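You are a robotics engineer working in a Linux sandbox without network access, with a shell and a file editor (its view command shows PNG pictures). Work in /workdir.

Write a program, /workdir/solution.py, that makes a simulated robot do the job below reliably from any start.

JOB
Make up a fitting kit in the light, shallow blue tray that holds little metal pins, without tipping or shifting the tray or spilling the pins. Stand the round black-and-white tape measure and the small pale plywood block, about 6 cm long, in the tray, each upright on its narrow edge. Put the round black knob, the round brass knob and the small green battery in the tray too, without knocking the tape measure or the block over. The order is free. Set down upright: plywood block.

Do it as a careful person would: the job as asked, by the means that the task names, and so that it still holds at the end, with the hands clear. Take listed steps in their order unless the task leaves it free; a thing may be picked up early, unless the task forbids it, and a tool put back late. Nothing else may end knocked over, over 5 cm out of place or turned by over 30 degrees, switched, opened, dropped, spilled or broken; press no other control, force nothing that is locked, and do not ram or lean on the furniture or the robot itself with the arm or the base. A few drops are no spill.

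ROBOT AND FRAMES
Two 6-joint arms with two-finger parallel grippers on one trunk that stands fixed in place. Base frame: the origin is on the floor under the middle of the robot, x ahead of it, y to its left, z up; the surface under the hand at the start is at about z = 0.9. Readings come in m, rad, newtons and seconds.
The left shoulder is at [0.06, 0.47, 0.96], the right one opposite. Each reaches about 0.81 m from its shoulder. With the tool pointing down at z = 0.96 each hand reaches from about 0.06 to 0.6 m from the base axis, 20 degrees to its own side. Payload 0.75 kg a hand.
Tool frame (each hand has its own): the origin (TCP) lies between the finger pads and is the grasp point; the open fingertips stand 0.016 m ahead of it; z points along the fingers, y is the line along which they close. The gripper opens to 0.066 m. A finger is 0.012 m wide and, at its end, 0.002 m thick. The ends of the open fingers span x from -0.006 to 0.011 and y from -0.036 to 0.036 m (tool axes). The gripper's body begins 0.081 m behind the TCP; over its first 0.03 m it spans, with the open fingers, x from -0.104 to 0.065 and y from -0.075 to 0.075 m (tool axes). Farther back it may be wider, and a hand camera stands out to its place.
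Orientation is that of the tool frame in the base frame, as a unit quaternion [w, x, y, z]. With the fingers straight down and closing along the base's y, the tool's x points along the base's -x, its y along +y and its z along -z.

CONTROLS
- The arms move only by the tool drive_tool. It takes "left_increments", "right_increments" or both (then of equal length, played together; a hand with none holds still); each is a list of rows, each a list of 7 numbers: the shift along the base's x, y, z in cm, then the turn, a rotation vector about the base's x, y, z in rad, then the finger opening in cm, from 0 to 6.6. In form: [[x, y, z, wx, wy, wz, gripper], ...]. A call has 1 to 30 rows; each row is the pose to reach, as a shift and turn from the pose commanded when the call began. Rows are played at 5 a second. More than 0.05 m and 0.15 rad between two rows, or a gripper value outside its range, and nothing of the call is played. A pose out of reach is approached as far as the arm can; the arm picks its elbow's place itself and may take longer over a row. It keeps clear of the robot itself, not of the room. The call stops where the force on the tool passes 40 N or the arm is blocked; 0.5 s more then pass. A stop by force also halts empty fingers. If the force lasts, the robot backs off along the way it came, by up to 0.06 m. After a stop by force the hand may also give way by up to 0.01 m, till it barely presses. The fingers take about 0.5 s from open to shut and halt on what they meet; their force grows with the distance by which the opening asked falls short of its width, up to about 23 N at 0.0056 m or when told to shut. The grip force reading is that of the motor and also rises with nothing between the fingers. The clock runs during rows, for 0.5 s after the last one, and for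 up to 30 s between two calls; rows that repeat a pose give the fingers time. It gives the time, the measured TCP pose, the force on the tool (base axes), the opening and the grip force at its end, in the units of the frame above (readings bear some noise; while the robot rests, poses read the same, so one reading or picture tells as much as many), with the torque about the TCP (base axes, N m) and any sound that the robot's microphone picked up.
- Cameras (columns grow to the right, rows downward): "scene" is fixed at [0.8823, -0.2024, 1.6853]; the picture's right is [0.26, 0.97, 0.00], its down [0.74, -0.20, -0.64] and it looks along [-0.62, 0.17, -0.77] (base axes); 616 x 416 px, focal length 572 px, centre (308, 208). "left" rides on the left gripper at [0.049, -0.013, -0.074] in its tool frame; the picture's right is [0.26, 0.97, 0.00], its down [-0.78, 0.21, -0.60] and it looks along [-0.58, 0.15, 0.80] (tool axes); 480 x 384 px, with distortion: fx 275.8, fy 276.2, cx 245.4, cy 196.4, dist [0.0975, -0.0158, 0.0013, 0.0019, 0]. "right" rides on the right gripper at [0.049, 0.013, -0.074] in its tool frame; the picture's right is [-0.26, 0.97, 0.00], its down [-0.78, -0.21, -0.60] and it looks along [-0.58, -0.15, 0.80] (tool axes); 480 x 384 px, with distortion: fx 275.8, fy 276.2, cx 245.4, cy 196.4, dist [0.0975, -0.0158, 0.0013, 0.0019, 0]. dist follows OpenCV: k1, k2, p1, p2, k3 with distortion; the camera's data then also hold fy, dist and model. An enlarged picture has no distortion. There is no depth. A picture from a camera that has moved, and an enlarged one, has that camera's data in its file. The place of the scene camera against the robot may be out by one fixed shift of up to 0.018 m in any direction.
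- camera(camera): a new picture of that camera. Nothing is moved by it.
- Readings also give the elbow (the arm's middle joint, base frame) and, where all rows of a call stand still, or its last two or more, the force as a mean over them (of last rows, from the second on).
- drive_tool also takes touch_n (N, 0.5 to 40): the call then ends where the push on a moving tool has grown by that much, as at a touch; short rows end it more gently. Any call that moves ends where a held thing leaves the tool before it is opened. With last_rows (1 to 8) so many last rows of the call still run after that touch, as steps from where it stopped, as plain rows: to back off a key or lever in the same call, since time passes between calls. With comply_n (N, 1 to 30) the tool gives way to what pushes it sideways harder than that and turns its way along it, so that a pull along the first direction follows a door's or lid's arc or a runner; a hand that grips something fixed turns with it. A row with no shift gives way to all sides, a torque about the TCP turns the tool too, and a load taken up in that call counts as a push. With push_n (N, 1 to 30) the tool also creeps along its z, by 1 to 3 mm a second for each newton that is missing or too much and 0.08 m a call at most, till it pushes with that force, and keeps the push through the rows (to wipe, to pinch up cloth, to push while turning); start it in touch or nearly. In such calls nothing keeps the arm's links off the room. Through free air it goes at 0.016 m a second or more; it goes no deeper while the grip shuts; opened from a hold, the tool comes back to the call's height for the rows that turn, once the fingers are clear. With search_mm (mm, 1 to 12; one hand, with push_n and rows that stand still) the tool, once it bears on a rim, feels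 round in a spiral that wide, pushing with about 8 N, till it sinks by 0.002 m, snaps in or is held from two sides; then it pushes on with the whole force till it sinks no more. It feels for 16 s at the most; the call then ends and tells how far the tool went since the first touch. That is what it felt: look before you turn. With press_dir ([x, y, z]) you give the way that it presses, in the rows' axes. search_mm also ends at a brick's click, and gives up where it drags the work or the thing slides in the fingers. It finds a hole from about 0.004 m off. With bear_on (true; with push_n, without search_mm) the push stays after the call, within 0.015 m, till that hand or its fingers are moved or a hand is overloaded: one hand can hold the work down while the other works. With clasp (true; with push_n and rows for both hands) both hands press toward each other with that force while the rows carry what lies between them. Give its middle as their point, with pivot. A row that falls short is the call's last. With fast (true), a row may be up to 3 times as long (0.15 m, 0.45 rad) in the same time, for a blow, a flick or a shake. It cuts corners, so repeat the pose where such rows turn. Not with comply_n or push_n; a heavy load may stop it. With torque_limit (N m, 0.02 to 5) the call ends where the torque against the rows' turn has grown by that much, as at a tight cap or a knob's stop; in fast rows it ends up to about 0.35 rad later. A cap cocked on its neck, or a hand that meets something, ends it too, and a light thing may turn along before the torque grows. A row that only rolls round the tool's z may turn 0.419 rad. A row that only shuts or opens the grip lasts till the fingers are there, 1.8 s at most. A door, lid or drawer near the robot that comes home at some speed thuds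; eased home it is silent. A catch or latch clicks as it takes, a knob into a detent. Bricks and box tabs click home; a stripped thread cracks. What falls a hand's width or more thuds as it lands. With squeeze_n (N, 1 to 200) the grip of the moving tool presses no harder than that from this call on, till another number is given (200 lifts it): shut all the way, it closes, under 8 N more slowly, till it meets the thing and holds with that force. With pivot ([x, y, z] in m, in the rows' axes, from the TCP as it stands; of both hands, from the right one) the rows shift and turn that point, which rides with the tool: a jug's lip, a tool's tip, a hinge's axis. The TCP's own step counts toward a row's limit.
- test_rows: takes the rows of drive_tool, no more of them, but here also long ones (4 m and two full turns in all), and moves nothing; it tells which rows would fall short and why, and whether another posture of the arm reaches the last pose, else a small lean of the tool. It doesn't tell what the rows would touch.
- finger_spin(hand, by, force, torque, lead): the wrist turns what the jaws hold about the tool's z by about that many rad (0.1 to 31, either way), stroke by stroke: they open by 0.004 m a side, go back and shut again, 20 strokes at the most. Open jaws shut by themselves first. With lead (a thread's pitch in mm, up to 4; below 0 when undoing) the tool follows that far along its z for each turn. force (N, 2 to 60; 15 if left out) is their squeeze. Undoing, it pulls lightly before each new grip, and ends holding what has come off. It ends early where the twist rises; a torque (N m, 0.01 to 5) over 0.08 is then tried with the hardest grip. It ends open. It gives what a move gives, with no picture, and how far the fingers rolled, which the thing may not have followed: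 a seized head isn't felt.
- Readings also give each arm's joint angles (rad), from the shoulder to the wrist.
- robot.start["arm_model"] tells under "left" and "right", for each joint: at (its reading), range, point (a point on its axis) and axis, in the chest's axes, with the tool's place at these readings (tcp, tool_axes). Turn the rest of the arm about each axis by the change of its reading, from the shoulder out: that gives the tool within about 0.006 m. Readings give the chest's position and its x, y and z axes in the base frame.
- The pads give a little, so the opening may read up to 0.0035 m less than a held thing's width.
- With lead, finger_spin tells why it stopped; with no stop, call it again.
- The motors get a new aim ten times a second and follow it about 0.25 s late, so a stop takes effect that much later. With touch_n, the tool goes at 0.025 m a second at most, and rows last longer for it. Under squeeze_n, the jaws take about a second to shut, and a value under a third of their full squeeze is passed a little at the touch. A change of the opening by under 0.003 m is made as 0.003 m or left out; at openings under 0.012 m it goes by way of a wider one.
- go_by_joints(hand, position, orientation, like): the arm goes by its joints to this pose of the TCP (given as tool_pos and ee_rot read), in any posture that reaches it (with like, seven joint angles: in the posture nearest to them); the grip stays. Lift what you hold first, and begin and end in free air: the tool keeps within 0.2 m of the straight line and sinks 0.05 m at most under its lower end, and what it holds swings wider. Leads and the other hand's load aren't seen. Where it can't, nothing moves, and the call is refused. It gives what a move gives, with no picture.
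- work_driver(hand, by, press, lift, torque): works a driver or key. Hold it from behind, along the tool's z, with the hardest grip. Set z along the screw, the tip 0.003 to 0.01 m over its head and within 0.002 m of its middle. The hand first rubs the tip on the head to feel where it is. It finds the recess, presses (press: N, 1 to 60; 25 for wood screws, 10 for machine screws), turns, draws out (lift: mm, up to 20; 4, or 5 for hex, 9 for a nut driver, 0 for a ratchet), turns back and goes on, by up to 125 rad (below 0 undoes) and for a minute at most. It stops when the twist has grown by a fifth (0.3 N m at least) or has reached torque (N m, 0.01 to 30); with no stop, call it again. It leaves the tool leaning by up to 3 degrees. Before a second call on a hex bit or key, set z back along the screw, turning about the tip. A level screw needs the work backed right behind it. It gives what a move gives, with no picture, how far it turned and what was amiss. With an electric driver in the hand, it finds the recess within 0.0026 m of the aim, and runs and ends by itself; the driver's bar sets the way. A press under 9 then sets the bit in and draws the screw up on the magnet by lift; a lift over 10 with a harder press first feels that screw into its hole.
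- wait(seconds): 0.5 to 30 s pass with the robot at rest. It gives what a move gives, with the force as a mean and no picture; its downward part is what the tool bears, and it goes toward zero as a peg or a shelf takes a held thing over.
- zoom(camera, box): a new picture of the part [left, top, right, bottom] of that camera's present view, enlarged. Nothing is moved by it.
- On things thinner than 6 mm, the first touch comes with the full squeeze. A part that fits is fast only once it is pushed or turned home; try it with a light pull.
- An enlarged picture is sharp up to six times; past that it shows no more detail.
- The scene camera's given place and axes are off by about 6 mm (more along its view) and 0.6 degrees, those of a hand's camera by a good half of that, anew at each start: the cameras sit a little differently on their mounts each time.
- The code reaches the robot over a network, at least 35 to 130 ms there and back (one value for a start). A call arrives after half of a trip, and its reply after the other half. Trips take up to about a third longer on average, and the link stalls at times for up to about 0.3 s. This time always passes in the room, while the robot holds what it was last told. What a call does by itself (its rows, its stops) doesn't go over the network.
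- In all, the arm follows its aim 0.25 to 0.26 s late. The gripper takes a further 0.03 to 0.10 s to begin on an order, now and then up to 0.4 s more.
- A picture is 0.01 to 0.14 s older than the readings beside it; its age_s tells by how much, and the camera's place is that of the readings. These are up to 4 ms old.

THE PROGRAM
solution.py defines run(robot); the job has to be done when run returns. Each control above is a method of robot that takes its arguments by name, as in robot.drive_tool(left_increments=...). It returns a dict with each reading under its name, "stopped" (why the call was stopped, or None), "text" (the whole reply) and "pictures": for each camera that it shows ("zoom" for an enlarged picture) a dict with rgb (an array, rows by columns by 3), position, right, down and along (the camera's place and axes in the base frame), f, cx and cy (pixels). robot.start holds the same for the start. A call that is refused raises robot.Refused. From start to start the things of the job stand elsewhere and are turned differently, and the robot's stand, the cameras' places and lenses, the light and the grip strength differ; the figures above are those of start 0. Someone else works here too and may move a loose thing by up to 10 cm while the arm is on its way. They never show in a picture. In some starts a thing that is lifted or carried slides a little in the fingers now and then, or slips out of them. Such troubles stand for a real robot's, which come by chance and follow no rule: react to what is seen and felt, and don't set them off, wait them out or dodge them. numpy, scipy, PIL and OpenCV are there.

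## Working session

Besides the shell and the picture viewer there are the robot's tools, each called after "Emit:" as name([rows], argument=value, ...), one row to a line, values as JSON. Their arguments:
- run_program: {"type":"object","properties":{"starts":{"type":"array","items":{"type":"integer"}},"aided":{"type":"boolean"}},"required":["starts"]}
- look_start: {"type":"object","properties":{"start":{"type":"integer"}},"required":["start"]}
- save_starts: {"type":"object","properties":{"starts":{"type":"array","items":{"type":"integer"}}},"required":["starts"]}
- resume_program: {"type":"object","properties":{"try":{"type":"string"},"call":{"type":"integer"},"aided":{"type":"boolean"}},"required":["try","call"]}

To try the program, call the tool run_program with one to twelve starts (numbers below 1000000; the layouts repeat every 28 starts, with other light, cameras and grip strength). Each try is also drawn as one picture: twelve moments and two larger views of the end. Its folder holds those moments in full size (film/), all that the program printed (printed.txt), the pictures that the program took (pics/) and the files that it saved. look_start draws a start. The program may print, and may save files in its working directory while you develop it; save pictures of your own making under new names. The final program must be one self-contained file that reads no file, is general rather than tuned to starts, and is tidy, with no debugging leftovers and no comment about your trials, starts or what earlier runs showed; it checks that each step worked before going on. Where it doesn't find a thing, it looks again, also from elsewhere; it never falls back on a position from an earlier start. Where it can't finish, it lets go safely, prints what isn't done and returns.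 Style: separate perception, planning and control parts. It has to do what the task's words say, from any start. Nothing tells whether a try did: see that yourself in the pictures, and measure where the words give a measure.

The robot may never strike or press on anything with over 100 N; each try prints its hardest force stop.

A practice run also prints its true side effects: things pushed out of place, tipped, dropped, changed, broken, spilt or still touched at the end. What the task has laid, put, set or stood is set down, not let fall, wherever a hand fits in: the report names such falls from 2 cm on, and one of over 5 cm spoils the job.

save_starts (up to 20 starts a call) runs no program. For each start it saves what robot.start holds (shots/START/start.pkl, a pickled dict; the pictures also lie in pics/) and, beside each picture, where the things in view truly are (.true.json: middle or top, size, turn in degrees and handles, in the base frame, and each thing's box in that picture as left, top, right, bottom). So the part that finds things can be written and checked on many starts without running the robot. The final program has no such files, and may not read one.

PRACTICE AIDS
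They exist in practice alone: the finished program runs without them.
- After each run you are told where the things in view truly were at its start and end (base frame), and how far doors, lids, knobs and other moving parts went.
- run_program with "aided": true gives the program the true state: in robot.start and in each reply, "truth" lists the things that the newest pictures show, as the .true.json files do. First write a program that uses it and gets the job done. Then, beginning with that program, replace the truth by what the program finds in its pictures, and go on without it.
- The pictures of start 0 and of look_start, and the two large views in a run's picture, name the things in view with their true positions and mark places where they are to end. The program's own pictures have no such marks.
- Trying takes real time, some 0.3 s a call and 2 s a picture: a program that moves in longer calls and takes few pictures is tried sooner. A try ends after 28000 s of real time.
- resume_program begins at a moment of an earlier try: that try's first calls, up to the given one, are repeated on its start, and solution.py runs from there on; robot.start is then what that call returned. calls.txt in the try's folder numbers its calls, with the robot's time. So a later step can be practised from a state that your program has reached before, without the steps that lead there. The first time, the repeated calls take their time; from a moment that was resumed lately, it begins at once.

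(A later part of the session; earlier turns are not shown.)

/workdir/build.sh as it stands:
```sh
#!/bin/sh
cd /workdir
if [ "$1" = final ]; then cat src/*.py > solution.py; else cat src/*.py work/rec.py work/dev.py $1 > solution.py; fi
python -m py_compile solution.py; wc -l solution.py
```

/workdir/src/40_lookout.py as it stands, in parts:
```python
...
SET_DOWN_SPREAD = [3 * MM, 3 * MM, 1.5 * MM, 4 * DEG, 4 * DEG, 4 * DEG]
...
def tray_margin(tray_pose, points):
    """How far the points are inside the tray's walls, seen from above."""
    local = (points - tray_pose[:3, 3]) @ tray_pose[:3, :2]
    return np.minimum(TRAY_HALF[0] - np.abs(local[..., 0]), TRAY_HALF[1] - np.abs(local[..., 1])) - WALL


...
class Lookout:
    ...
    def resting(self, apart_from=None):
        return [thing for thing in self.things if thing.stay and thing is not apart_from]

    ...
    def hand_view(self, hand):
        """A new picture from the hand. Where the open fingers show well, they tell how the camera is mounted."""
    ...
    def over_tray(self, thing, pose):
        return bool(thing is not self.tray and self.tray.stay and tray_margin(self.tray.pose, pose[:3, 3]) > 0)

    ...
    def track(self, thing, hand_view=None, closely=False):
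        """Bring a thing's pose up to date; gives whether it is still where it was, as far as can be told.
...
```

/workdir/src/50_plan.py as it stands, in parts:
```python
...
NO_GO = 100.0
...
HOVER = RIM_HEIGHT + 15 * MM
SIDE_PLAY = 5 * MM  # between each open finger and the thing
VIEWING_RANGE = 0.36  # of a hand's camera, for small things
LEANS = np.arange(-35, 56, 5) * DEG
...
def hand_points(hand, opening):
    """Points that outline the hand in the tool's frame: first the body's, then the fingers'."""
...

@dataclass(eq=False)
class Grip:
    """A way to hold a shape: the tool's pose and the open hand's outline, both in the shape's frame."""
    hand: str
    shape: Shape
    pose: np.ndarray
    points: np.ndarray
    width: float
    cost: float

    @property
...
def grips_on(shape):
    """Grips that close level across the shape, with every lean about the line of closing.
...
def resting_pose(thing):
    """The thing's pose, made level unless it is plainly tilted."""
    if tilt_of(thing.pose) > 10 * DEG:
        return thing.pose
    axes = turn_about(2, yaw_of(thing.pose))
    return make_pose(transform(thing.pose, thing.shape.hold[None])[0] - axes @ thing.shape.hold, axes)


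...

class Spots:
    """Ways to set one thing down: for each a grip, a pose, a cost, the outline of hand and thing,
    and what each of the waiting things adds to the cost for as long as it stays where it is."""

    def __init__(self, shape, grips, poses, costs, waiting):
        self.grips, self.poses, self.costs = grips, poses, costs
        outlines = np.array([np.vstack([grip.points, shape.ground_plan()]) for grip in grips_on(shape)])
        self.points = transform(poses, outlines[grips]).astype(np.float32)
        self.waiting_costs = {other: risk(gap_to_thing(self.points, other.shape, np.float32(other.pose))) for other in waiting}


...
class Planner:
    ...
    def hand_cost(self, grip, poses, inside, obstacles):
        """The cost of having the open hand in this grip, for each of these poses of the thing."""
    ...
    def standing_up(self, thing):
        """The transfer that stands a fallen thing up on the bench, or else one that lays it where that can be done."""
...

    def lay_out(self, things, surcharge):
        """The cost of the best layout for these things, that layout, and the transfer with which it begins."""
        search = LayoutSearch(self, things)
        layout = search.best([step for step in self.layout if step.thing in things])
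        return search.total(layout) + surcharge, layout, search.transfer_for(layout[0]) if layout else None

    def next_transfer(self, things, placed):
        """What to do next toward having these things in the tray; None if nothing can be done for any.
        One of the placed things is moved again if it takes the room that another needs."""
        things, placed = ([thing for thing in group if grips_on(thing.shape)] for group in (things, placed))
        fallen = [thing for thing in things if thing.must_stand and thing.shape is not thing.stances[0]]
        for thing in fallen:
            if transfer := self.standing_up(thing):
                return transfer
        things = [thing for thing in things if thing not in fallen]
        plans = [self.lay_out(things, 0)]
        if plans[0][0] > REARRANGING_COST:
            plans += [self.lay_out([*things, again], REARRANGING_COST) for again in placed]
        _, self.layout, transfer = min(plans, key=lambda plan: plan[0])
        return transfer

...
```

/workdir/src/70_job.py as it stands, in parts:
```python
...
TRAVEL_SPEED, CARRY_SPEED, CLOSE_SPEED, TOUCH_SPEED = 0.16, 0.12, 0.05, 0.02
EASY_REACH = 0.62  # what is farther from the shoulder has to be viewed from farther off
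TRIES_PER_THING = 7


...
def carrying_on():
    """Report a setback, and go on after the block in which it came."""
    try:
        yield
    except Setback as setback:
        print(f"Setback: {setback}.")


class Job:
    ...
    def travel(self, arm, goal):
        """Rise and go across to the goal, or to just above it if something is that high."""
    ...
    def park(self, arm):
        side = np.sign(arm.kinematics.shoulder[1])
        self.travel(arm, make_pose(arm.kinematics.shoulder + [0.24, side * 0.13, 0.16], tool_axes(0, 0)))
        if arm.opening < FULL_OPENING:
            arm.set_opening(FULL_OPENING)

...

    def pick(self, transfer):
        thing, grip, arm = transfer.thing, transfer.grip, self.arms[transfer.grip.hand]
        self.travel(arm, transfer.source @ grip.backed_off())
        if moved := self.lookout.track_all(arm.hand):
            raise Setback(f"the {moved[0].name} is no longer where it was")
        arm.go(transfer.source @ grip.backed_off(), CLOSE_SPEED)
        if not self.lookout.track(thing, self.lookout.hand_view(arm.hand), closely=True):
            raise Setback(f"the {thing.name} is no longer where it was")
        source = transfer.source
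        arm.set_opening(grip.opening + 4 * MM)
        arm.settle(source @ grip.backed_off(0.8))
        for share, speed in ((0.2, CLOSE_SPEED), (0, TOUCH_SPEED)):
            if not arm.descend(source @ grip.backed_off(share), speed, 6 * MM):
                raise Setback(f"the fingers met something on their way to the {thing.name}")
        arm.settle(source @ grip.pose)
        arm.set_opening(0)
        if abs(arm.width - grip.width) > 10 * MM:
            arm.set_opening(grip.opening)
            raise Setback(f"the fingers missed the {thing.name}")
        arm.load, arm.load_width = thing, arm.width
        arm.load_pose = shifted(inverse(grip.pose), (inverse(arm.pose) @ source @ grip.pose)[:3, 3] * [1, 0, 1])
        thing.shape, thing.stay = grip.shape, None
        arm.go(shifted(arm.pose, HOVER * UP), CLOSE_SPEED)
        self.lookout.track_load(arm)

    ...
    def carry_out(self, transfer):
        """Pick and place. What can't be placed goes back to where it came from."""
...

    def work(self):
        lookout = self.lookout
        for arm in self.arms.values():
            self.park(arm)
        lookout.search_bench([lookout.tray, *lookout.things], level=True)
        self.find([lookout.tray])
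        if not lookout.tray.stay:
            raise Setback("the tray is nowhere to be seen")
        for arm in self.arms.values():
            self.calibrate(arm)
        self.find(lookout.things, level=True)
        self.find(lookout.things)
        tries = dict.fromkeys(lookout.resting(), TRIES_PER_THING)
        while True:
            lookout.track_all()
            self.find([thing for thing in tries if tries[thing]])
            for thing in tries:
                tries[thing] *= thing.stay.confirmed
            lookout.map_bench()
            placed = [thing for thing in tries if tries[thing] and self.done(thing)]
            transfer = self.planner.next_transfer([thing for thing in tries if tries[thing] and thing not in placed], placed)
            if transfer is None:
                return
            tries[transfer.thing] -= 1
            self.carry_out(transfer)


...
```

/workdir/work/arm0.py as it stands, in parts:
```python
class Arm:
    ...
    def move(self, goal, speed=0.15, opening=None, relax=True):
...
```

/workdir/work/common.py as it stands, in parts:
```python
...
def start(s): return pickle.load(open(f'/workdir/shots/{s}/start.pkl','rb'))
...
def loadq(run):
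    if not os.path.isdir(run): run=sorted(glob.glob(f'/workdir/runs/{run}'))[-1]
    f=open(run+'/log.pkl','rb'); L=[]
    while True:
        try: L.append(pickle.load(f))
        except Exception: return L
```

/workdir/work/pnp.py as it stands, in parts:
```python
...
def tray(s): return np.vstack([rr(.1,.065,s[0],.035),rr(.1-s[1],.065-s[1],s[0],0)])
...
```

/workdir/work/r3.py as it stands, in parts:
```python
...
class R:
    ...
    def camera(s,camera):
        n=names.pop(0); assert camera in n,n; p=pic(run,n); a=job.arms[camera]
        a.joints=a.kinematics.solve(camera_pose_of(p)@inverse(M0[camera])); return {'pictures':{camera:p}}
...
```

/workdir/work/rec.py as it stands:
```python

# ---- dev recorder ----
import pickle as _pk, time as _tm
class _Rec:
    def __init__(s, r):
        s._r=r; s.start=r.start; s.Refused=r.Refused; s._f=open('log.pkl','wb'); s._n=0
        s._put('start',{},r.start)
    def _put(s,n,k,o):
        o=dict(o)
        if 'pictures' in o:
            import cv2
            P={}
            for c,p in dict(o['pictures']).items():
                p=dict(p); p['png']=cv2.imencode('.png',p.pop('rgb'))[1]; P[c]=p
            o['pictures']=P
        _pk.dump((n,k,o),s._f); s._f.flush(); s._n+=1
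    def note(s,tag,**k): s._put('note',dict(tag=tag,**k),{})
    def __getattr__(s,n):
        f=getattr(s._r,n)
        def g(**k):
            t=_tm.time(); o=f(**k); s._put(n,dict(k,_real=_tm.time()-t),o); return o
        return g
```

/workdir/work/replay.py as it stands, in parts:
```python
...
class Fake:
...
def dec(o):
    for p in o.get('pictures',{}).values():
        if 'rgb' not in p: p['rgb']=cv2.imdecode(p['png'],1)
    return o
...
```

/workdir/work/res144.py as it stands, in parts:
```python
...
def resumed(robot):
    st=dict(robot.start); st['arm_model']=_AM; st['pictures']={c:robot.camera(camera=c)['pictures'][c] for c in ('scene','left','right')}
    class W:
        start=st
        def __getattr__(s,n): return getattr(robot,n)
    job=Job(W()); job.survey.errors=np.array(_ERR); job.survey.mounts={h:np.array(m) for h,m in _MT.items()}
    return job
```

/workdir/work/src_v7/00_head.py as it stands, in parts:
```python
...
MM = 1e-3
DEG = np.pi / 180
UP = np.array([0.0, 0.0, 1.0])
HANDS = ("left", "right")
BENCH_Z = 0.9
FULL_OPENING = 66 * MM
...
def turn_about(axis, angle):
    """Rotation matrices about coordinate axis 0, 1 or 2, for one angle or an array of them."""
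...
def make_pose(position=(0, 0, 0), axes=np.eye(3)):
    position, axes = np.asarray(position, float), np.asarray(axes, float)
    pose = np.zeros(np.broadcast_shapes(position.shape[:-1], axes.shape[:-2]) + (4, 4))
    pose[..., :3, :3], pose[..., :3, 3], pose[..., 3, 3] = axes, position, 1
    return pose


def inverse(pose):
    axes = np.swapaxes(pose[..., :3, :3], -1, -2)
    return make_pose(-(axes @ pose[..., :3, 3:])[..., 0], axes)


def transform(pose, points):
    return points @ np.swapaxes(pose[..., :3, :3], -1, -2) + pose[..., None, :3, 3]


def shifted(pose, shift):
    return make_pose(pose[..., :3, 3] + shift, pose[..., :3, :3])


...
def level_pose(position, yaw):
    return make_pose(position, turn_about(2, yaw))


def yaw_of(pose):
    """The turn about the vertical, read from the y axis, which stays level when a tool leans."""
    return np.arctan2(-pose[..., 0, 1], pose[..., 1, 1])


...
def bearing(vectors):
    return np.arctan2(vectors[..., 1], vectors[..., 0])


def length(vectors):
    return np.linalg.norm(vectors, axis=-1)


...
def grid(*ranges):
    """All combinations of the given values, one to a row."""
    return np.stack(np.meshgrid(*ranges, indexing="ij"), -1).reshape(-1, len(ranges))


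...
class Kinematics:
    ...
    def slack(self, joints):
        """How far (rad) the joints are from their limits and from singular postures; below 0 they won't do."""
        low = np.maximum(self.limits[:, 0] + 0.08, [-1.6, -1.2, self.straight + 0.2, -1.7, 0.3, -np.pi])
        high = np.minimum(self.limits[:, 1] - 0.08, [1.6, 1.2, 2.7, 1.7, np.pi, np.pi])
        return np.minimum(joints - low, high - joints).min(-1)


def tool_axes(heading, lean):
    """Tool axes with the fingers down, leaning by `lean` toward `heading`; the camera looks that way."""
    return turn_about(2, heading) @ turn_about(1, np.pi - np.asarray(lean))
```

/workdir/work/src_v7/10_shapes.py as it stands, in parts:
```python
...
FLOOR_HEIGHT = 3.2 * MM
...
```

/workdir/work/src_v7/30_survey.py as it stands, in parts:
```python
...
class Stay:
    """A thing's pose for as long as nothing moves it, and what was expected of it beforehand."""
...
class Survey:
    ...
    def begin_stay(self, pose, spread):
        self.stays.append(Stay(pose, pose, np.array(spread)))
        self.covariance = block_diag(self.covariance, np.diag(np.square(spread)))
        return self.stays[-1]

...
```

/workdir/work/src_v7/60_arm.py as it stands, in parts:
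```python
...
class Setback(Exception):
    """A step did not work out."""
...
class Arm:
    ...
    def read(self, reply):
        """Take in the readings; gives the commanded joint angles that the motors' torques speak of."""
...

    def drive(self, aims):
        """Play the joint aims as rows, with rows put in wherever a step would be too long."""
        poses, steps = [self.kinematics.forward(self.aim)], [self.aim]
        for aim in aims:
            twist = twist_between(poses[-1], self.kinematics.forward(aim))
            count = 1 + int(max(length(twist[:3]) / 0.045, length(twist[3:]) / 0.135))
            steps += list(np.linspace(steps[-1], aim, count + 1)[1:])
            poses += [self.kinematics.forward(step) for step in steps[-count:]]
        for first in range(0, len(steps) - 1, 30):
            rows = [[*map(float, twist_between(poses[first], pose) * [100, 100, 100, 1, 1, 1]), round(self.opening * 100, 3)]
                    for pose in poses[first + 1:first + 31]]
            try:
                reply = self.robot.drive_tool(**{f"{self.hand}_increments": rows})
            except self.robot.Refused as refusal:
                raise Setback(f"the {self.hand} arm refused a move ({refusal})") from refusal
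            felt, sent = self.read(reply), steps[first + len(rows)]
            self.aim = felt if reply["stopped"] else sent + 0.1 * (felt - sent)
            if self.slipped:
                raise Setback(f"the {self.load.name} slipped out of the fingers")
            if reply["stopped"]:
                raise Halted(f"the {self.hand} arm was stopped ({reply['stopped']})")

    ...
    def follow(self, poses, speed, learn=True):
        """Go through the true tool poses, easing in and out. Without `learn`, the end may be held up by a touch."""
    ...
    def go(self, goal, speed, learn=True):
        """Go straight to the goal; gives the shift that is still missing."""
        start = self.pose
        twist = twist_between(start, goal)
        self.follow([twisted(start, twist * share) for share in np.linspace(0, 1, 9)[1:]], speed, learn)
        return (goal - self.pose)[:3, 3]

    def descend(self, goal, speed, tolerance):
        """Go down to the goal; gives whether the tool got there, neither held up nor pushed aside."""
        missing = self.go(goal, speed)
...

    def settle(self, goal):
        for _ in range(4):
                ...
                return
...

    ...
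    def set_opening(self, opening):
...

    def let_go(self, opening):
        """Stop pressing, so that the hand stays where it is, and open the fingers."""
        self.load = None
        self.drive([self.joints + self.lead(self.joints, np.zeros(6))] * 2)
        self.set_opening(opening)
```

Emit:
resume_program(try="024_start144", call=405, aided=true)

```text
start 144: the program ran to its end; ended at 691 s after 54 calls; force stops 0; side effects: none; picture: runs/028_start144/film.png
truly, at the start (base frame, m): tape measure middle [0.405, -0.233, 0.933], turned 134.0 degrees; hardware tray top [0.562, 0.093, 0.903], turned 98.0 degrees; plywood sample middle [0.436, 0.289, 0.925], turned 18.0 degrees; fresh battery middle [0.383, 0.422, 0.908], turned 154.0 degrees; hardware tray middle [0.562, 0.093, 0.917], turned 100.0 degrees; black knob middle [0.402, -0.158, 0.916], turned 179.0 degrees; cabinet knob middle [0.525, -0.084, 0.916], turned 56.0 degrees; shelf pin middle [0.568, 0.158, 0.906], turned 100.0 degrees; shelf pin middle [0.573, 0.124, 0.906], turned 124.0 degrees; shelf pin middle [0.555, 0.051, 0.906], turned 95.0 degrees; shelf pin middle [0.578, 0.089, 0.906], turned 124.0 degrees; shelf pin middle [0.596, 0.162, 0.906], turned 126.0 degrees; shelf pin middle [0.559, 0.017, 0.906], turned 96.0 degrees; wood screw middle [0.593, -0.17, 0.927], slid to 0.0 (shut 0.0, open 0.014); shelf pin middle [0.601, 0.127, 0.906], turned 116.0 degrees; shelf pin middle [0.582, 0.055, 0.906], turned 72.0 degrees
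truly, at the end (base frame, m): tape measure middle [0.377, -0.128, 0.933], turned -172.0 degrees; hardware tray top [0.564, 0.092, 0.903], turned 98.0 degrees; plywood sample middle [0.539, 0.057, 0.929], turned 2.0 degrees; fresh battery middle [0.584, 0.091, 0.917], turned 166.0 degrees; hardware tray middle [0.564, 0.092, 0.917], turned 100.0 degrees; black knob middle [0.598, 0.043, 0.92], turned -149.0 degrees; cabinet knob middle [0.587, 0.147, 0.92], turned 123.0 degrees; wood screw middle [0.593, -0.17, 0.927], slid to 0.0 (shut 0.0, open 0.014); shelf pin middle [0.562, 0.016, 0.906], turned 96.0 degrees; shelf pin middle [0.557, 0.05, 0.906], turned 95.0 degrees; face frame rail middle [0.46, -0.625, 0.909], turned -90.0 degrees; shelf pin middle [0.589, 0.02, 0.906], turned 97.0 degrees; face frame rail middle [0.46, -0.7, 0.909], turned -90.0 degrees; shelf pin middle [0.617, 0.024, 0.906], turned 76.0 degrees; drawer side middle [0.595, -0.29, 0.913], turned 91.0 degrees; shelf pin middle [0.612, 0.058, 0.906], turned 93.0 degrees
truly, parts that move: wood screw slides from 0 (shut) to 14 (open) mm: 0 at the start, 0 to 0 on the way, 0 at the end
lift squeeze 200
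  start w 66.0 in tool [ -79. -746.  205.] 0.9 -172.0 90
  closed w 65.0 in tool [-9. -0. 24.] 0.9 -170.0 90
  lift 0.01 w 65.0 in tool [-8.  1. 24.] 0.902 -170.0 89
  lift 0.02 w 65.0 in tool [-8.  0. 24.] 0.911 -170.0 89
  lift 0.03 w 64.7 in tool [-8.  0. 25.] 0.918 -170.0 86
  lift 0.045 w 64.7 in tool [-8. -0. 25.] 0.925 -170.0 85
  lift 0.06 w 64.7 in tool [-9.  1. 25.] 0.939 -171.0 85
  lift 0.06 w 64.7 in tool [-9.  0. 25.] 0.947 -171.0 85
  lift 0.06 w 64.7 in tool [-8.  2. 25.] 0.948 -170.0 85
  back w 64.7 in tool [-9.  2. 24.] 0.9 -171.0 90
lift squeeze 10
  start w 66.0 in tool [14. -1. 84.] 0.9 -170.0 90
  closed w 65.0 in tool [-6.  1. 27.] 0.9 -170.0 90
  lift 0.01 w 65.0 in tool [-5.  2. 27.] 0.9 -170.0 80
  lift 0.02 w 65.0 in tool [-0.  1. 29.] 0.9 -170.0 64
  lift 0.03 w 64.4 in tool [ 7.  1. 30.] 0.9 -170.0 23
  lift 0.045 w 63.4 in tool [18.  1. 30.] 0.907 -170.0 17
  lift 0.06 w 63.4 in tool [18.  1. 29.] 0.919 -171.0 17
  lift 0.06 w 63.4 in tool [19.  1. 30.] 0.917 -170.0 17
  lift 0.06 w 63.4 in tool [18.  1. 29.] 0.919 -171.0 17
  back w 64.0 in tool [19.  0. 25.] 0.9 -170.0 27
tip squeeze 200
  start w 66.0 in tool [33. -1. 51.] 0.9 -172.0 1
```

```bash
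cd /workdir/work && cat res144.py > nip4.py; cat >> nip4.py <<'E'
def run(robot):
    job=resumed(robot); H='right'; arm=job.arms[H]; tape=job.lookout.things[0]; sh=tape.stances[1]
    def tr(tag):
        for c in (H,'scene'):
            T=[t for t in robot.camera(camera=c)['truth'] if t['name']=='tape measure']
            if T: break
        t=T[0]; U=level_pose([*t['centre'][:2],.9],t['yaw']*DEG)@sh.upright; tr.t=t
        if tag: print(' ',tag,'w %.1f'%(arm.width*1000),(transform(inverse(arm.pose),np.array([t['centre']]))[0]*1000).round(),t['foot_top_z'][0],t['tilt'],end=';')
        return U
    for lean,flip in ((20,1),(10,1),(0,1),(20,-1),(10,-1),(0,-1)):
        print('\nlean',lean,flip,end='')
        U=tr(''); top=U[:3,2]; point=U[:3,3]+top*.060; point[2]=.912
        if tr.t['tilt']<80: break
        z=-(top*np.sin(lean*DEG)+UP*np.cos(lean*DEG)); y=flip*U[:3,0]; x=np.cross(y,z); R=np.c_[x,y,z]
        P=make_pose(point-R@np.array([8.4 if x@top<0 else -1.5,0,16.25])*MM,R)
        print(' +x first' if x@top<0 else ' -x first',end='')
        if job.survey.slack(H,P)<0: print(' out of reach',end=''); continue
        with carrying_on():
            job.travel(arm,shifted(P,.08*UP))
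            arm.go(shifted(P,.005*UP),.05); arm.settle(P)
            P=shifted(P,-top*.022); arm.go(P,.02,learn=False)
            robot.drive_tool(right_increments=[[0,0,0,0,0,0,0]]*8,squeeze_n=11); arm.set_opening(0); tr('closed'); P=arm.pose
            arm.go(shifted(P,.042*UP),.02); tr('up')
            if arm.width>.03:
                arm.go(shifted(P,.045*UP-top*.03),.02); arm.follow([shifted(P,(.047*np.cos(a)-.014)*UP+top*(.047*np.sin(a)-.03)) for a in np.linspace(0,1.27,8)],.02,learn=False)
        arm.set_opening(.066); arm.go(shifted(arm.pose,top*.02+.05*UP),.05)
E
cd .. && ./build.sh work/nip4.py
```

```text
2062 solution.py
```

Emit:
resume_program(try="024_start144", call=405, aided=true)

```text
start 144: the program ran to its end; ended at 643 s after 17 calls; force stops 0; side effects: tape measure was let fall 4 cm into its place; picture: runs/029_start144/film.png
truly, at the start (base frame, m): tape measure middle [0.405, -0.233, 0.933], turned 134.0 degrees; hardware tray top [0.562, 0.093, 0.903], turned 98.0 degrees; plywood sample middle [0.436, 0.289, 0.925], turned 18.0 degrees; fresh battery middle [0.383, 0.422, 0.908], turned 154.0 degrees; hardware tray middle [0.562, 0.093, 0.917], turned 100.0 degrees; black knob middle [0.402, -0.158, 0.916], turned 179.0 degrees; cabinet knob middle [0.525, -0.084, 0.916], turned 56.0 degrees; shelf pin middle [0.568, 0.158, 0.906], turned 100.0 degrees; shelf pin middle [0.573, 0.124, 0.906], turned 124.0 degrees; shelf pin middle [0.555, 0.051, 0.906], turned 95.0 degrees; shelf pin middle [0.578, 0.089, 0.906], turned 124.0 degrees; shelf pin middle [0.596, 0.162, 0.906], turned 126.0 degrees; shelf pin middle [0.559, 0.017, 0.906], turned 96.0 degrees; wood screw middle [0.593, -0.17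, 0.927], slid to 0.0 (shut 0.0, open 0.014); shelf pin middle [0.601, 0.127, 0.906], turned 116.0 degrees; shelf pin middle [0.582, 0.055, 0.906], turned 72.0 degrees
truly, at the end (base frame, m): tape measure middle [0.383, -0.166, 0.933], turned -170.0 degrees; hardware tray top [0.564, 0.092, 0.903], turned 98.0 degrees; plywood sample middle [0.539, 0.057, 0.929], turned 2.0 degrees; fresh battery middle [0.584, 0.091, 0.917], turned 166.0 degrees; hardware tray middle [0.564, 0.092, 0.917], turned 100.0 degrees; black knob middle [0.598, 0.043, 0.92], turned -149.0 degrees; cabinet knob middle [0.587, 0.147, 0.92], turned 123.0 degrees; wood screw middle [0.593, -0.17, 0.927], slid to 0.0 (shut 0.0, open 0.014); shelf pin middle [0.562, 0.016, 0.906], turned 96.0 degrees; shelf pin middle [0.557, 0.05, 0.906], turned 95.0 degrees; shelf pin middle [0.589, 0.02, 0.906], turned 97.0 degrees; shelf pin middle [0.617, 0.024, 0.906], turned 76.0 degrees; small drawer front middle [0.4, 0.79, 0.909], turned 180.0 degrees; drawer side middle [0.595, -0.29, 0.913], turned 91.0 degrees; shelf pin middle [0.612, 0.058, 0.906], turned 93.0 degrees; shelf pin middle [0.575, 0.122, 0.906], turned 124.0 degrees
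truly, parts that move: wood screw slides from 0 (shut) to 14 (open) mm: 0 at the start, 0 to 0 on the way, 0 at the end

lean 20 1 +x first  closed w 65.3 [18.  1. 13.] 0.9 90;Setback: the right arm was stopped (stopped in row 15 (right hand): the held thing left the tool; the commanded pose is now the measured one).

lean 10 1
```

```bash
cd /workdir/work && python - <<'E'
s=open('nip4.py').read()
a=s.index("            arm.go(shifted(P,.042*UP)")
s=s[:a]+'''            arm.go(shifted(P,.034*UP),.02); tr('up')
            arm.go(shifted(P,.034*UP-top*.012),.02,learn=False); tr('on')
        arm.let_go(.066); arm.go(shifted(arm.pose,.05*UP),.05); tr('end'); t=tr.t
        if t['tilt']<10:
            Q=make_pose([*t['centre'][:2],.972],R0); Q=shifted(Q,-top*.036)
            robot.drive_tool(right_increments=[[0,0,0,0,0,0,2]]*3,squeeze_n=200); arm.set_opening(.02)
            with carrying_on(): job.travel(arm,shifted(Q,.04*UP)); arm.go(Q,.05); arm.go(shifted(Q,top*.06),.05)
            arm.go(shifted(arm.pose,.04*UP),.05); arm.set_opening(.066)
'''
s=s.replace("        print(' +x first'","        R0=np.c_[np.cross(flip*U[:3,0],-UP),flip*U[:3,0],-UP]\n        print(' +x first'")
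open('nip4.py','w').write(s)
E
cd .. && ./build.sh work/nip4.py
```

```text
2067 solution.py
```

Emit:
resume_program(try="024_start144", call=405, aided=true)

```text
start 144: the program ran to its end; ended at 660 s after 29 calls; force stops 0; side effects: none; picture: runs/030_start144/film.png
truly, at the start (base frame, m): tape measure middle [0.405, -0.233, 0.933], turned 134.0 degrees; hardware tray top [0.562, 0.093, 0.903], turned 98.0 degrees; plywood sample middle [0.436, 0.289, 0.925], turned 18.0 degrees; fresh battery middle [0.383, 0.422, 0.908], turned 154.0 degrees; hardware tray middle [0.562, 0.093, 0.917], turned 100.0 degrees; black knob middle [0.402, -0.158, 0.916], turned 179.0 degrees; cabinet knob middle [0.525, -0.084, 0.916], turned 56.0 degrees; shelf pin middle [0.568, 0.158, 0.906], turned 100.0 degrees; shelf pin middle [0.573, 0.124, 0.906], turned 124.0 degrees; shelf pin middle [0.555, 0.051, 0.906], turned 95.0 degrees; shelf pin middle [0.578, 0.089, 0.906], turned 124.0 degrees; shelf pin middle [0.596, 0.162, 0.906], turned 126.0 degrees; shelf pin middle [0.559, 0.017, 0.906], turned 96.0 degrees; wood screw middle [0.593, -0.17, 0.927], slid to 0.0 (shut 0.0, open 0.014); shelf pin middle [0.601, 0.127, 0.906], turned 116.0 degrees; shelf pin middle [0.582, 0.055, 0.906], turned 72.0 degrees
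truly, at the end (base frame, m): tape measure middle [0.378, -0.125, 0.933], turned -172.0 degrees; hardware tray top [0.564, 0.092, 0.903], turned 98.0 degrees; plywood sample middle [0.539, 0.057, 0.929], turned 2.0 degrees; fresh battery middle [0.584, 0.091, 0.917], turned 166.0 degrees; hardware tray middle [0.564, 0.092, 0.917], turned 100.0 degrees; black knob middle [0.598, 0.043, 0.92], turned -149.0 degrees; cabinet knob middle [0.587, 0.147, 0.92], turned 123.0 degrees; wood screw middle [0.593, -0.17, 0.927], slid to 0.0 (shut 0.0, open 0.014); shelf pin middle [0.562, 0.016, 0.906], turned 96.0 degrees; drawer side middle [0.595, -0.29, 0.913], turned 91.0 degrees; shelf pin middle [0.557, 0.05, 0.906], turned 95.0 degrees; shelf pin middle [0.589, 0.02, 0.906], turned 97.0 degrees; small drawer front middle [0.4, 0.79, 0.909], turned 180.0 degrees; shelf pin middle [0.617, 0.024, 0.906], turned 76.0 degrees; shelf pin middle [0.612, 0.058, 0.906], turned 93.0 degrees; shelf pin middle [0.608, 0.092, 0.906], turned 114.0 degrees
truly, parts that move: wood screw slides from 0 (shut) to 14 (open) mm: 0 at the start, 0 to 0 on the way, 0 at the end

lean 20 1 +x first  closed w 65.3 [18.  1. 13.] 0.9 90;  up w 65.0 [16.  1. 24.] 0.9 36;  on w 65.0 [14.  0. 25.] 0.9 20;  end w 66.0 [ 1. -1. 79.] 0.9 1;
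lean 10 1
```

```bash
cd /workdir && cp -r src work/src_v8 && grep -n "def tool_axes" -A6 src/00_head.py && python - <<'E'
p='src/50_plan.py'; s=open(p).read()
s=s.replace('''class Spots:
''','''@dataclass(eq=False)
class Tipping:
    """Standing a thing up where it lies. The tool's poses are: before its round top, pushed on over that, raised, and above its base."""
    thing: Thing
    hand: str
    poses: np.ndarray


class Spots:
''')
s=s.replace('''    def lay_out(self, things, surcharge):
''','''    def tipping_up(self, thing):
        """Lying flat, the tape measure is too wide to grip. But nipped between the fingertips near its round top,
        it swings onto its base as they rise."""
        upright, inside = resting_pose(thing) @ thing.shape.upright, self.lookout.over_tray(thing, thing.pose)
        nip = transform(upright, NIP[None])[0] - 4 * MM * UP
        ahead = level_pose(nip, bearing(-upright[:3, 2]))
        rise = BENCH_Z + FLOOR_HEIGHT * inside + NIP[2] - nip[2]
        way = ahead @ make_pose(np.array([[-14 * MM, 0, 0], [8 * MM, 0, 0], [8 * MM, 0, rise], [22 * MM, 0, rise]]))
        options = []
        for hand, (side, lean) in product(HANDS, grid([-1, 1], LEANS[LEANS >= 0])):
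            axes = tool_axes(np.pi * (side < 0), side * lean)
            pose = make_pose(-axes @ [3.5 - 5 * side, 0, 16] * MM, axes)
            grip = Grip(hand, thing.shape, pose, transform(pose, hand_points(hand, FULL_OPENING)), FULL_OPENING, 6 * (lean - 40 * DEG) ** 2)
            cost = grip.cost + self.hand_cost(grip, way, inside, self.lookout.resting(thing)).max()
            options.append((cost, Tipping(thing, hand, way @ pose)))
        cost, tipping = min(options, key=lambda option: option[0])
        return tipping if cost < NO_GO else None

    def lay_out(self, things, surcharge):
''')
s=s.replace('''    def next_transfer(self, things, placed):''','''    def next_move(self, things, placed):''')
s=s.replace('''        things, placed = ([thing for thing in group if grips_on(thing.shape)] for group in (things, placed))
        fallen = [thing for thing in things if thing.must_stand and thing.shape is not thing.stances[0]]
        for thing in fallen:
            if transfer := self.standing_up(thing):
                return transfer
        things = [thing for thing in things if thing not in fallen]
''','''        fallen = [thing for thing in things if thing.must_stand and thing.shape is not thing.stances[0]]
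        for thing in fallen:
            if move := self.standing_up(thing) if grips_on(thing.shape) else self.tipping_up(thing):
                return move
        things, placed = ([thing for thing in group if grips_on(thing.shape) and thing not in fallen] for group in (things, placed))
''')
s=s.replace("VIEWING_RANGE = 0.36","NIP = np.array([-0.5, 0, 46]) * MM  # where the tape measure is as wide as the open fingers\nVIEWING_RANGE = 0.36")
open(p,'w').write(s)
E
sed -n 1,32p src/00_head.py; grep -n "def stands" -B1 -A4 src/10_shapes.py
```

```text
192:def tool_axes(heading, lean):
193-    """Tool axes with the fingers down, leaning by `lean` toward `heading`; the camera looks that way."""
194-    return turn_about(2, heading) @ turn_about(1, np.pi - np.asarray(lean))
"""Make up a fitting kit: five small things go into the blue pin tray.

Perception  fits the known outlines of the tray and of the things to the pictures, and solves for
            their places together with the errors of the cameras and of the arms' readings.
Planning    shares out the bare part of the tray's floor, and looks for grasps and paths that are
            within reach and clear of everything else.
Control     drives the soft joints through their friction, picks, carries and sets down, and
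            checks every step.
"""
from contextlib import contextmanager
from dataclasses import dataclass, replace
from functools import cache

import cv2
import numpy as np
from scipy import ndimage
from scipy.linalg import block_diag
from scipy.spatial import ConvexHull
from scipy.spatial.transform import Rotation

MM = 1e-3
DEG = np.pi / 180
UP = np.array([0.0, 0.0, 1.0])
HANDS = ("left", "right")
BENCH_Z = 0.9
FULL_OPENING = 66 * MM


# ======================================================================================
# Geometry. A pose is a 4 x 4 matrix; a twist is a shift followed by a rotation vector.
# ======================================================================================

220-    @property
221:    def stands(self):
222-        """Whether it is upright, and rests neither on a pin at one side nor on another thing."""
223-        return self.shape is self.stances[0] and abs(self.pose[2, 1]) < np.sin(7 * DEG) and tilt_of(self.pose) < 15 * DEG
224-
225-
```

```bash
cd /workdir && python - <<'E'
p='src/50_plan.py'; s=open(p).read()
s=s.replace('''    """Standing a thing up where it lies. The tool's poses are: before its round top, pushed on over that, raised, and above its base."""
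    thing: Thing
    hand: str
    poses: np.ndarray
''','''    """Standing a thing up where it lies. The tool's way, in the thing's frame, leads from before its round top
    onto that, then up, and on till the thing is over its base."""
    thing: Thing
    hand: str
    way: np.ndarray

    @property
    def poses(self):
        return resting_pose(self.thing) @ self.way
''')
s=s.replace("Tipping(thing, hand, way @ pose)","Tipping(thing, hand, inverse(resting_pose(thing)) @ way @ pose)")
open(p,'w').write(s)
p='src/00_head.py'; s=open(p).read()
s=s.replace("from functools import cache\n","from functools import cache\nfrom itertools import product\n")
open(p,'w').write(s)
p='src/60_arm.py'; s=open(p).read()
s=s.replace("def drive(self, aims):","def drive(self, aims, **options):")
s=s.replace('''drive_tool(**{f"{self.hand}_increments": rows})''','''drive_tool(**{f"{self.hand}_increments": rows}, **options)''')
s=s.replace('''    def let_go(self''','''    def limit_squeeze(self, newtons):
        self.drive([self.aim], squeeze_n=newtons)

    def let_go(self''')
open(p,'w').write(s)
p='src/70_job.py'; s=open(p).read()
s=s.replace("TRIES_PER_THING = 7\n","LIGHT_SQUEEZE, FULL_SQUEEZE = 11, 200\nTRIES_PER_THING = 7\n")
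s=s.replace('''    def work(self):
''','''    def tip_up(self, tipping):
        """The nip is light, so that the fingertips act as a hinge."""
        thing, arm = tipping.thing, self.arms[tipping.hand]
        arm.limit_squeeze(LIGHT_SQUEEZE)
        with carrying_on():
            self.travel(arm, shifted(tipping.poses[0], HOVER * UP))
            self.check_on(thing, arm)
            before, pushed_on, *swing = tipping.poses
            arm.settle(shifted(before, 25 * MM * UP))
            if not arm.descend(before, TOUCH_SPEED, 6 * MM):
                raise Setback(f"the fingers met something on their way to the {thing.name}")
            arm.settle(before)
            thing.stay.confirmed = False
            arm.go(pushed_on, TOUCH_SPEED, learn=False)
            arm.set_opening(0)
            for pose in swing:
                if arm.width < FULL_OPENING - 10 * MM:
                    raise Setback(f"the {thing.name} slipped out of the fingers")
                arm.go(pose, TOUCH_SPEED, learn=False)
        arm.let_go(FULL_OPENING)
        arm.limit_squeeze(FULL_SQUEEZE)
        arm.go(shifted(arm.pose, 35 * MM * UP), CLOSE_SPEED)
        self.park(arm)

    def work(self):
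''')
s=s.replace('''        if not self.lookout.track(thing, self.lookout.hand_view(arm.hand), closely=True):
            raise Setback(f"the {thing.name} is no longer where it was")
        source''','''        self.check_on(thing, arm)
        source''')
s=s.replace('''    def pick(self, transfer):
''','''    def check_on(self, thing, arm):
        """A last close look before the fingers go down."""
        if not self.lookout.track(thing, self.lookout.hand_view(arm.hand), closely=True):
            raise Setback(f"the {thing.name} is no longer where it was")

    def pick(self, transfer):
''')
s=s.replace('''            transfer = self.planner.next_transfer([thing for thing in tries if tries[thing] and thing not in placed], placed)
            if transfer is None:
                return
            tries[transfer.thing] -= 1
            self.carry_out(transfer)
''','''            move = self.planner.next_move([thing for thing in tries if tries[thing] and thing not in placed], placed)
            if move is None:
                return
            tries[move.thing] -= 1
            (self.tip_up if isinstance(move, Tipping) else self.carry_out)(move)
''')
open(p,'w').write(s)
E
cd work; cat > r9.py <<'E'
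from replay import *
L=loadq('../runs/024_start144'); job=Job(Fake(dec(L[0][2]))); sv=job.survey; lk=job.lookout
P=level_pose([.5,.6,.9],0); lk.tray.shape=lk.tray.stances[0]; lk.tray.stay=Stay(P,P,None,True); t=lk.things[0]; t.shape=t.stances[1]
print('fingers point to:   ',' '.join('%4d'%a for a in range(-180,180,20)))
for x,y in ((.33,-.27),(.38,-.15),(.45,-.25),(.52,-.25),(.45,-.1),(.52,-.1),(.36,0),(.45,0),(.58,-.27)):
    row=[]
    for a in range(-180,180,20):
        P=level_pose([x,y,.9],(a-90)*DEG); t.stay=Stay(P,P,None,True); m=job.planner.tipping_up(t)
        row.append('   -' if m is None else ' %s%02d'%(m.hand[0],round(np.arccos(-m.poses[0][2,2].clip(-1,1))/DEG)))
    print('%5.2f %5.2f         '%(x,y),' '.join(row))
E
python r9.py
```

```text
fingers point to:    -180 -160 -140 -120 -100  -80  -60  -40  -20    0   20   40   60   80  100  120  140  160
 0.33 -0.27           r35  r30  r30  r35  r35  r40  r40  r40  r40  r40  r35  r30  r35  r40  r40  r40  r40  r40
 0.38 -0.15           r25  r20  r15  r15  r20  r30  r40  r40  r40  r40  r40  r30  r35  r40  r40  r40  r40  r35
 0.45 -0.25           r20  r15  r15  r20  r25  r40  r40  r40  r40  r40  r30  r30  r40  r40  r40  r40  r40  r25
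 0.52 -0.25           r00  r00  r00  r05  r10  r25  r40  r40  r40  r40  r30  r35  r40  r40  r40  r40  r15  r05
 0.45 -0.10           r00    -    -    -  r00  l45  l45  r40  r40  r40  r40  r35  r35  r40  r40  r40  r05  r00
 0.52 -0.10             -    -    -    -    -    -  l55  l55  r40  r40  r40  r35  r40  r40  r40    -    -    -
 0.36  0.00             -    -  l40  l40  l40  l40  l35  l35  l40  l40  r40  r35  r35  r40  r40  r40  r40    -
 0.45  0.00             -    -    -  l50  l40  l40  l35  l35  l40  l40  r40  r35  r35  r40  r40  r50    -    -
 0.58 -0.27             -    -    -    -    -    -  r40  r40  r40  r40  r35  r35  r40  r40  r40    -    -    -
```

```bash
cd /workdir && cat > work/topple2.py <<'E'

_run2=run
TRIES_PER_THING=14
def run(robot):
    state={'n':0}; rng=np.random.default_rng(int(robot.start['left_tool_pos'][0]*1e4))
    orig=lambda c,n:getattr(getattr(c,n),'_o',getattr(c,n))
    place,tip,nxt=orig(Job,'place'),orig(Job,'tip_up'),orig(Planner,'next_move')
    def tr():
        T=[t for t in robot.camera(camera='scene')['truth'] if t['name']=='tape measure']
        return T and (T[0]['centre'],T[0]['tilt'])
    def place2(self,t):
        if state['n']<3:
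            state['n']+=1; arm=self.arms[t.grip.hand]; G=[]
            for _ in range(3000):
                W=level_pose([rng.uniform(.33,.52),rng.uniform(-.3,.0),.915],rng.uniform(-3.14,3.14)); W=W@make_pose([0,0,0],turn_about(0,rng.choice([-40,40])*DEG))
                g=W@inverse(arm.load_pose)
                if self.survey.slack(arm.hand,g)>.1 and self.survey.slack(arm.hand,shifted(g,.06*UP))>.1 and tray_margin(self.lookout.tray.pose,g[:3,3])<-.07 and all(length((o.middle-g[:3,3])[:2])>.09 for o in self.lookout.resting()) and transform(g,hand_points(arm.hand,.066))[:,2].min()>.915: break
            self.travel(arm,shifted(g,.04*UP)); arm.go(g,.08); arm.set_opening(.05); arm.go(shifted(g,.04*UP),.05)
            t.thing.stay=self.survey.begin_stay(level_pose([*W[:2,3],.9],yaw_of(W)),SET_DOWN_SPREAD); arm.load=None
            return
        place(self,t)
    def tip2(self,m):
        a=tr(); P=m.poses[0]; tip(self,m); print('tip',m.hand,'lean %.0f'%(np.arccos(-P[2,2].clip(-1,1))/DEG*-np.sign(P[2,0])),a,'->',tr())
    def nxt2(self,things,placed):
        m=nxt(self,[t for t in things if t.name[0]=='t'],placed)
        if m is None and not placed: print('no move',tr())
        return m
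    for c,n,f,o in ((Job,'place',place2,place),(Job,'tip_up',tip2,tip),(Planner,'next_move',nxt2,nxt)): f._o=o; setattr(c,n,f)
    _run2(robot)
E
./build.sh work/topple2.py
```

```text
2118 solution.py
```

Emit:
run_program(starts=[317,320,326,328], aided=true)

```text
start 317: the program ran to its end; ended at 334 s after 231 calls; force stops 0; side effects: none; picture: runs/031_start317/film.png
truly, at the start (base frame, m): tape measure middle [0.391, -0.246, 0.933], turned 101.0 degrees; hardware tray top [0.509, 0.053, 0.903], turned -97.0 degrees; plywood sample middle [0.393, 0.18, 0.925], turned -17.0 degrees; fresh battery middle [0.418, 0.311, 0.908], turned 75.0 degrees; hardware tray middle [0.509, 0.053, 0.917], turned -95.0 degrees; black knob middle [0.332, -0.159, 0.916], turned -42.0 degrees; cabinet knob middle [0.477, -0.33, 0.916], turned -177.0 degrees; shelf pin middle [0.472, 0.099, 0.906], turned -102.0 degrees; shelf pin middle [0.467, 0.064, 0.906], turned -82.0 degrees; shelf pin middle [0.476, 0.133, 0.906], turned -120.0 degrees; shelf pin middle [0.463, 0.03, 0.906], turned -79.0 degrees; shelf pin middle [0.458, -0.004, 0.906], turned -69.0 degrees; shelf pin middle [0.499, 0.095, 0.906], turned -123.0 degrees; shelf pin middle [0.495, 0.061, 0.906], turned -72.0 degrees; shelf pin middle [0.504, 0.129, 0.906], turned -98.0 degrees; shelf pin middle [0.49, 0.026, 0.906], turned -72.0 degrees
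truly, at the end (base frame, m): tape measure middle [0.524, 0.032, 0.937], turned -97.0 degrees; plywood sample middle [0.393, 0.18, 0.925], turned -17.0 degrees; fresh battery middle [0.418, 0.311, 0.908], turned 75.0 degrees; hardware tray middle [0.509, 0.053, 0.917], turned -95.0 degrees; black knob middle [0.33, -0.162, 0.916], turned -42.0 degrees; cabinet knob middle [0.477, -0.33, 0.916], turned -177.0 degrees; face frame rail middle [0.46, -0.625, 0.909], turned -90.0 degrees; face frame rail middle [0.46, -0.7, 0.909], turned -90.0 degrees; bored cabinet door middle [0.64, 0.4, 0.909], turned -90.0 degrees
truly, parts that move: wood screw slides from 0 (shut) to 14 (open) mm: 0 at the start, 0 to 0 on the way, 0 at the end
Not done: plywood block, battery, brass knob, black knob.
real 462 cpu 35

start 320: the program ran to its end; ended at 292 s after 225 calls; force stops 0; side effects: none; picture: runs/031_start320/film.png
truly, at the start (base frame, m): tape measure middle [0.48, -0.188, 0.933], turned -100.0 degrees; hardware tray top [0.365, 0.028, 0.903], turned -171.0 degrees; plywood sample middle [0.472, 0.208, 0.925], turned 15.0 degrees; fresh battery middle [0.381, 0.369, 0.908], turned 180.0 degrees; hardware tray middle [0.365, 0.028, 0.917], turned -169.0 degrees; black knob middle [0.502, -0.092, 0.916], turned -46.0 degrees; cabinet knob middle [0.454, -0.283, 0.916], turned 50.0 degrees; shelf pin middle [0.296, 0.061, 0.906], turned -143.0 degrees; shelf pin middle [0.33, 0.066, 0.906], turned -153.0 degrees; shelf pin middle [0.3, 0.033, 0.906], turned -170.0 degrees; shelf pin middle [0.334, 0.039, 0.906], turned -146.0 degrees; shelf pin middle [0.364, 0.071, 0.906], turned -156.0 degrees; shelf pin middle [0.368, 0.044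, 0.906], turned -146.0 degrees; shelf pin middle [0.398, 0.076, 0.906], turned -176.0 degrees; shelf pin middle [0.403, 0.049, 0.906], turned 163.0 degrees; shelf pin middle [0.407, 0.021, 0.906], turned -175.0 degrees
truly, at the end (base frame, m): tape measure middle [0.331, 0.003, 0.937], turned -172.0 degrees; hardware tray top [0.365, 0.028, 0.903], turned -171.0 degrees; plywood sample middle [0.472, 0.208, 0.925], turned 15.0 degrees; fresh battery middle [0.381, 0.369, 0.908], turned 180.0 degrees; hardware tray middle [0.365, 0.028, 0.917], turned -169.0 degrees; black knob middle [0.502, -0.092, 0.916], turned -46.0 degrees; cabinet knob middle [0.454, -0.283, 0.916], turned 50.0 degrees; face frame rail middle [0.46, -0.675, 0.909], turned -90.0 degrees; small drawer front middle [0.4, 0.74, 0.909], turned 180.0 degrees; face frame rail middle [0.46, -0.75, 0.909], turned -90.0 degrees; wood screw middle [0.597, -0.46, 0.927], slid to 0.0 (shut 0.0, open 0.014); oak block middle [0.62, 0.74, 0.932], turned -180.0 degrees; wood screw middle [0.595, -0.34, 0.927], slid to 0.0 (shut 0.0, open 0.014); drawer side middle [0.595, -0.34, 0.913], turned 91.0 degrees
truly, parts that move: wood screw slides from 0 (shut) to 14 (open) mm: 0 at the start, 0 to 0 on the way, 0 at the end
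Not done: plywood block, battery, brass knob, black knob.
real 408 cpu 35

start 326: the program ran to its end; ended at 353 s after 263 calls; force stops 0; side effects: none; picture: runs/031_start326/film.png
truly, at the start (base frame, m): tape measure middle [0.436, -0.166, 0.933], turned -118.0 degrees; hardware tray top [0.466, 0.0, 0.903], turned 9.0 degrees; plywood sample middle [0.516, 0.144, 0.925], turned 28.0 degrees; fresh battery middle [0.405, 0.259, 0.908], turned -7.0 degrees; hardware tray middle [0.466, 0.0, 0.917], turned 11.0 degrees; black knob middle [0.311, -0.228, 0.916], turned -74.0 degrees; cabinet knob middle [0.371, -0.336, 0.916], turned 143.0 degrees; shelf pin middle [0.39, 0.001, 0.906], turned 7.0 degrees; shelf pin middle [0.394, -0.026, 0.906], turned 8.0 degrees; shelf pin middle [0.399, -0.054, 0.906], turned -13.0 degrees; shelf pin middle [0.424, 0.007, 0.906], turned 6.0 degrees; shelf pin middle [0.429, -0.021, 0.906], turned -17.0 degrees; shelf pin middle [0.433, -0.049, 0.906], turned 4.0 degrees; shelf pin middle [0.463, -0.016, 0.906], turned 35.0 degrees; shelf pin middle [0.467, -0.043, 0.906], turned 25.0 degrees; shelf pin middle [0.497, -0.01, 0.906], turned 35.0 degrees
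truly, at the end (base frame, m): tape measure middle [0.48, 0.027, 0.937], turned 21.0 degrees; hardware tray top [0.466, 0.0, 0.903], turned 9.0 degrees; plywood sample middle [0.516, 0.144, 0.925], turned 28.0 degrees; fresh battery middle [0.405, 0.259, 0.908], turned -7.0 degrees; hardware tray middle [0.466, 0.0, 0.917], turned 11.0 degrees; black knob middle [0.311, -0.228, 0.916], turned -74.0 degrees; cabinet knob middle [0.371, -0.336, 0.916], turned 143.0 degrees; face frame rail middle [0.46, -0.675, 0.909], turned -90.0 degrees; face frame rail middle [0.46, -0.75, 0.909], turned -90.0 degrees; wood screw middle [0.597, -0.46, 0.927], slid to 0.0 (shut 0.0, open 0.014); drawer side middle [0.595, -0.34, 0.913], turned 91.0 degrees
truly, parts that move: wood screw slides from 0 (shut) to 14 (open) mm: 0 at the start, 0 to 0 on the way, 0 at the end
Setback: the tape measure slipped out of the fingers.
Not done: plywood block, battery, brass knob, black knob.
real 498 cpu 38

start 328: the program ran to its end; ended at 322 s after 229 calls; force stops 0; side effects: none; picture: runs/031_start328/film.png
truly, at the start (base frame, m): tape measure middle [0.515, -0.068, 0.933], turned -166.0 degrees; hardware tray top [0.411, 0.109, 0.903], turned 15.0 degrees; plywood sample middle [0.413, 0.288, 0.925], turned -118.0 degrees; fresh battery middle [0.517, 0.404, 0.908], turned -128.0 degrees; hardware tray middle [0.411, 0.109, 0.917], turned 17.0 degrees; black knob middle [0.338, -0.106, 0.916], turned 164.0 degrees; cabinet knob middle [0.499, -0.279, 0.916], turned 76.0 degrees; shelf pin middle [0.335, 0.102, 0.906], turned 13.0 degrees; shelf pin middle [0.369, 0.111, 0.906], turned 12.0 degrees; shelf pin middle [0.35, 0.048, 0.906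], turned -7.0 degrees; shelf pin middle [0.343, 0.075, 0.906], turned 15.0 degrees; shelf pin middle [0.376, 0.084, 0.906], turned -10.0 degrees; shelf pin middle [0.384, 0.057, 0.906], turned 11.0 degrees; shelf pin middle [0.443, 0.102, 0.906], turned 41.0 degrees; shelf pin middle [0.476, 0.111, 0.906], turned 17.0 degrees; shelf pin middle [0.483, 0.084, 0.906], turned 43.0 degrees
truly, at the end (base frame, m): tape measure middle [0.42, 0.135, 0.937], turned -145.0 degrees; hardware tray top [0.411, 0.109, 0.903], turned 15.0 degrees; plywood sample middle [0.413, 0.288, 0.925], turned -118.0 degrees; fresh battery middle [0.517, 0.404, 0.908], turned -128.0 degrees; hardware tray middle [0.411, 0.109, 0.917], turned 17.0 degrees; black knob middle [0.408, -0.102, 0.916], turned 165.0 degrees; cabinet knob middle [0.499, -0.279, 0.916], turned 76.0 degrees; face frame rail middle [0.51, -0.625, 0.909], turned -90.0 degrees; face frame rail middle [0.51, -0.7, 0.909], turned -90.0 degrees; wood screw middle [0.647, -0.41, 0.927], slid to 0.0 (shut 0.0, open 0.014)
truly, parts that move: wood screw slides from 0 (shut) to 14 (open) mm: 0 at the start, 0 to 0 on the way, 0 at the end
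Setback: the tape measure slipped out of the fingers.
Not done: plywood block, battery, brass knob, black knob.
real 463 cpu 38
```

```bash
cd /workdir && sed -i 's/rng.choice(\[-40,40\])/rng.choice([-45,45])/; s/arm.set_opening(.05); arm.go(shifted(g,.04\*UP),.05)/arm.set_opening(.066); arm.load=None; arm.go(shifted(g,-.055*g[:3,2]),.05)/; s/self.survey.slack(arm.hand,g)>.1 and/self.survey.slack(arm.hand,g)>.1 and self.survey.slack(arm.hand,shifted(g,-.055*g[:3,2]))>.05 and/' work/topple2.py && sed -i 's/SET_DOWN_SPREAD); arm.load=None/SET_DOWN_SPREAD); print("dropped",tr())/' work/topple2.py && ./build.sh work/topple2.py
```

```text
2118 solution.py
```

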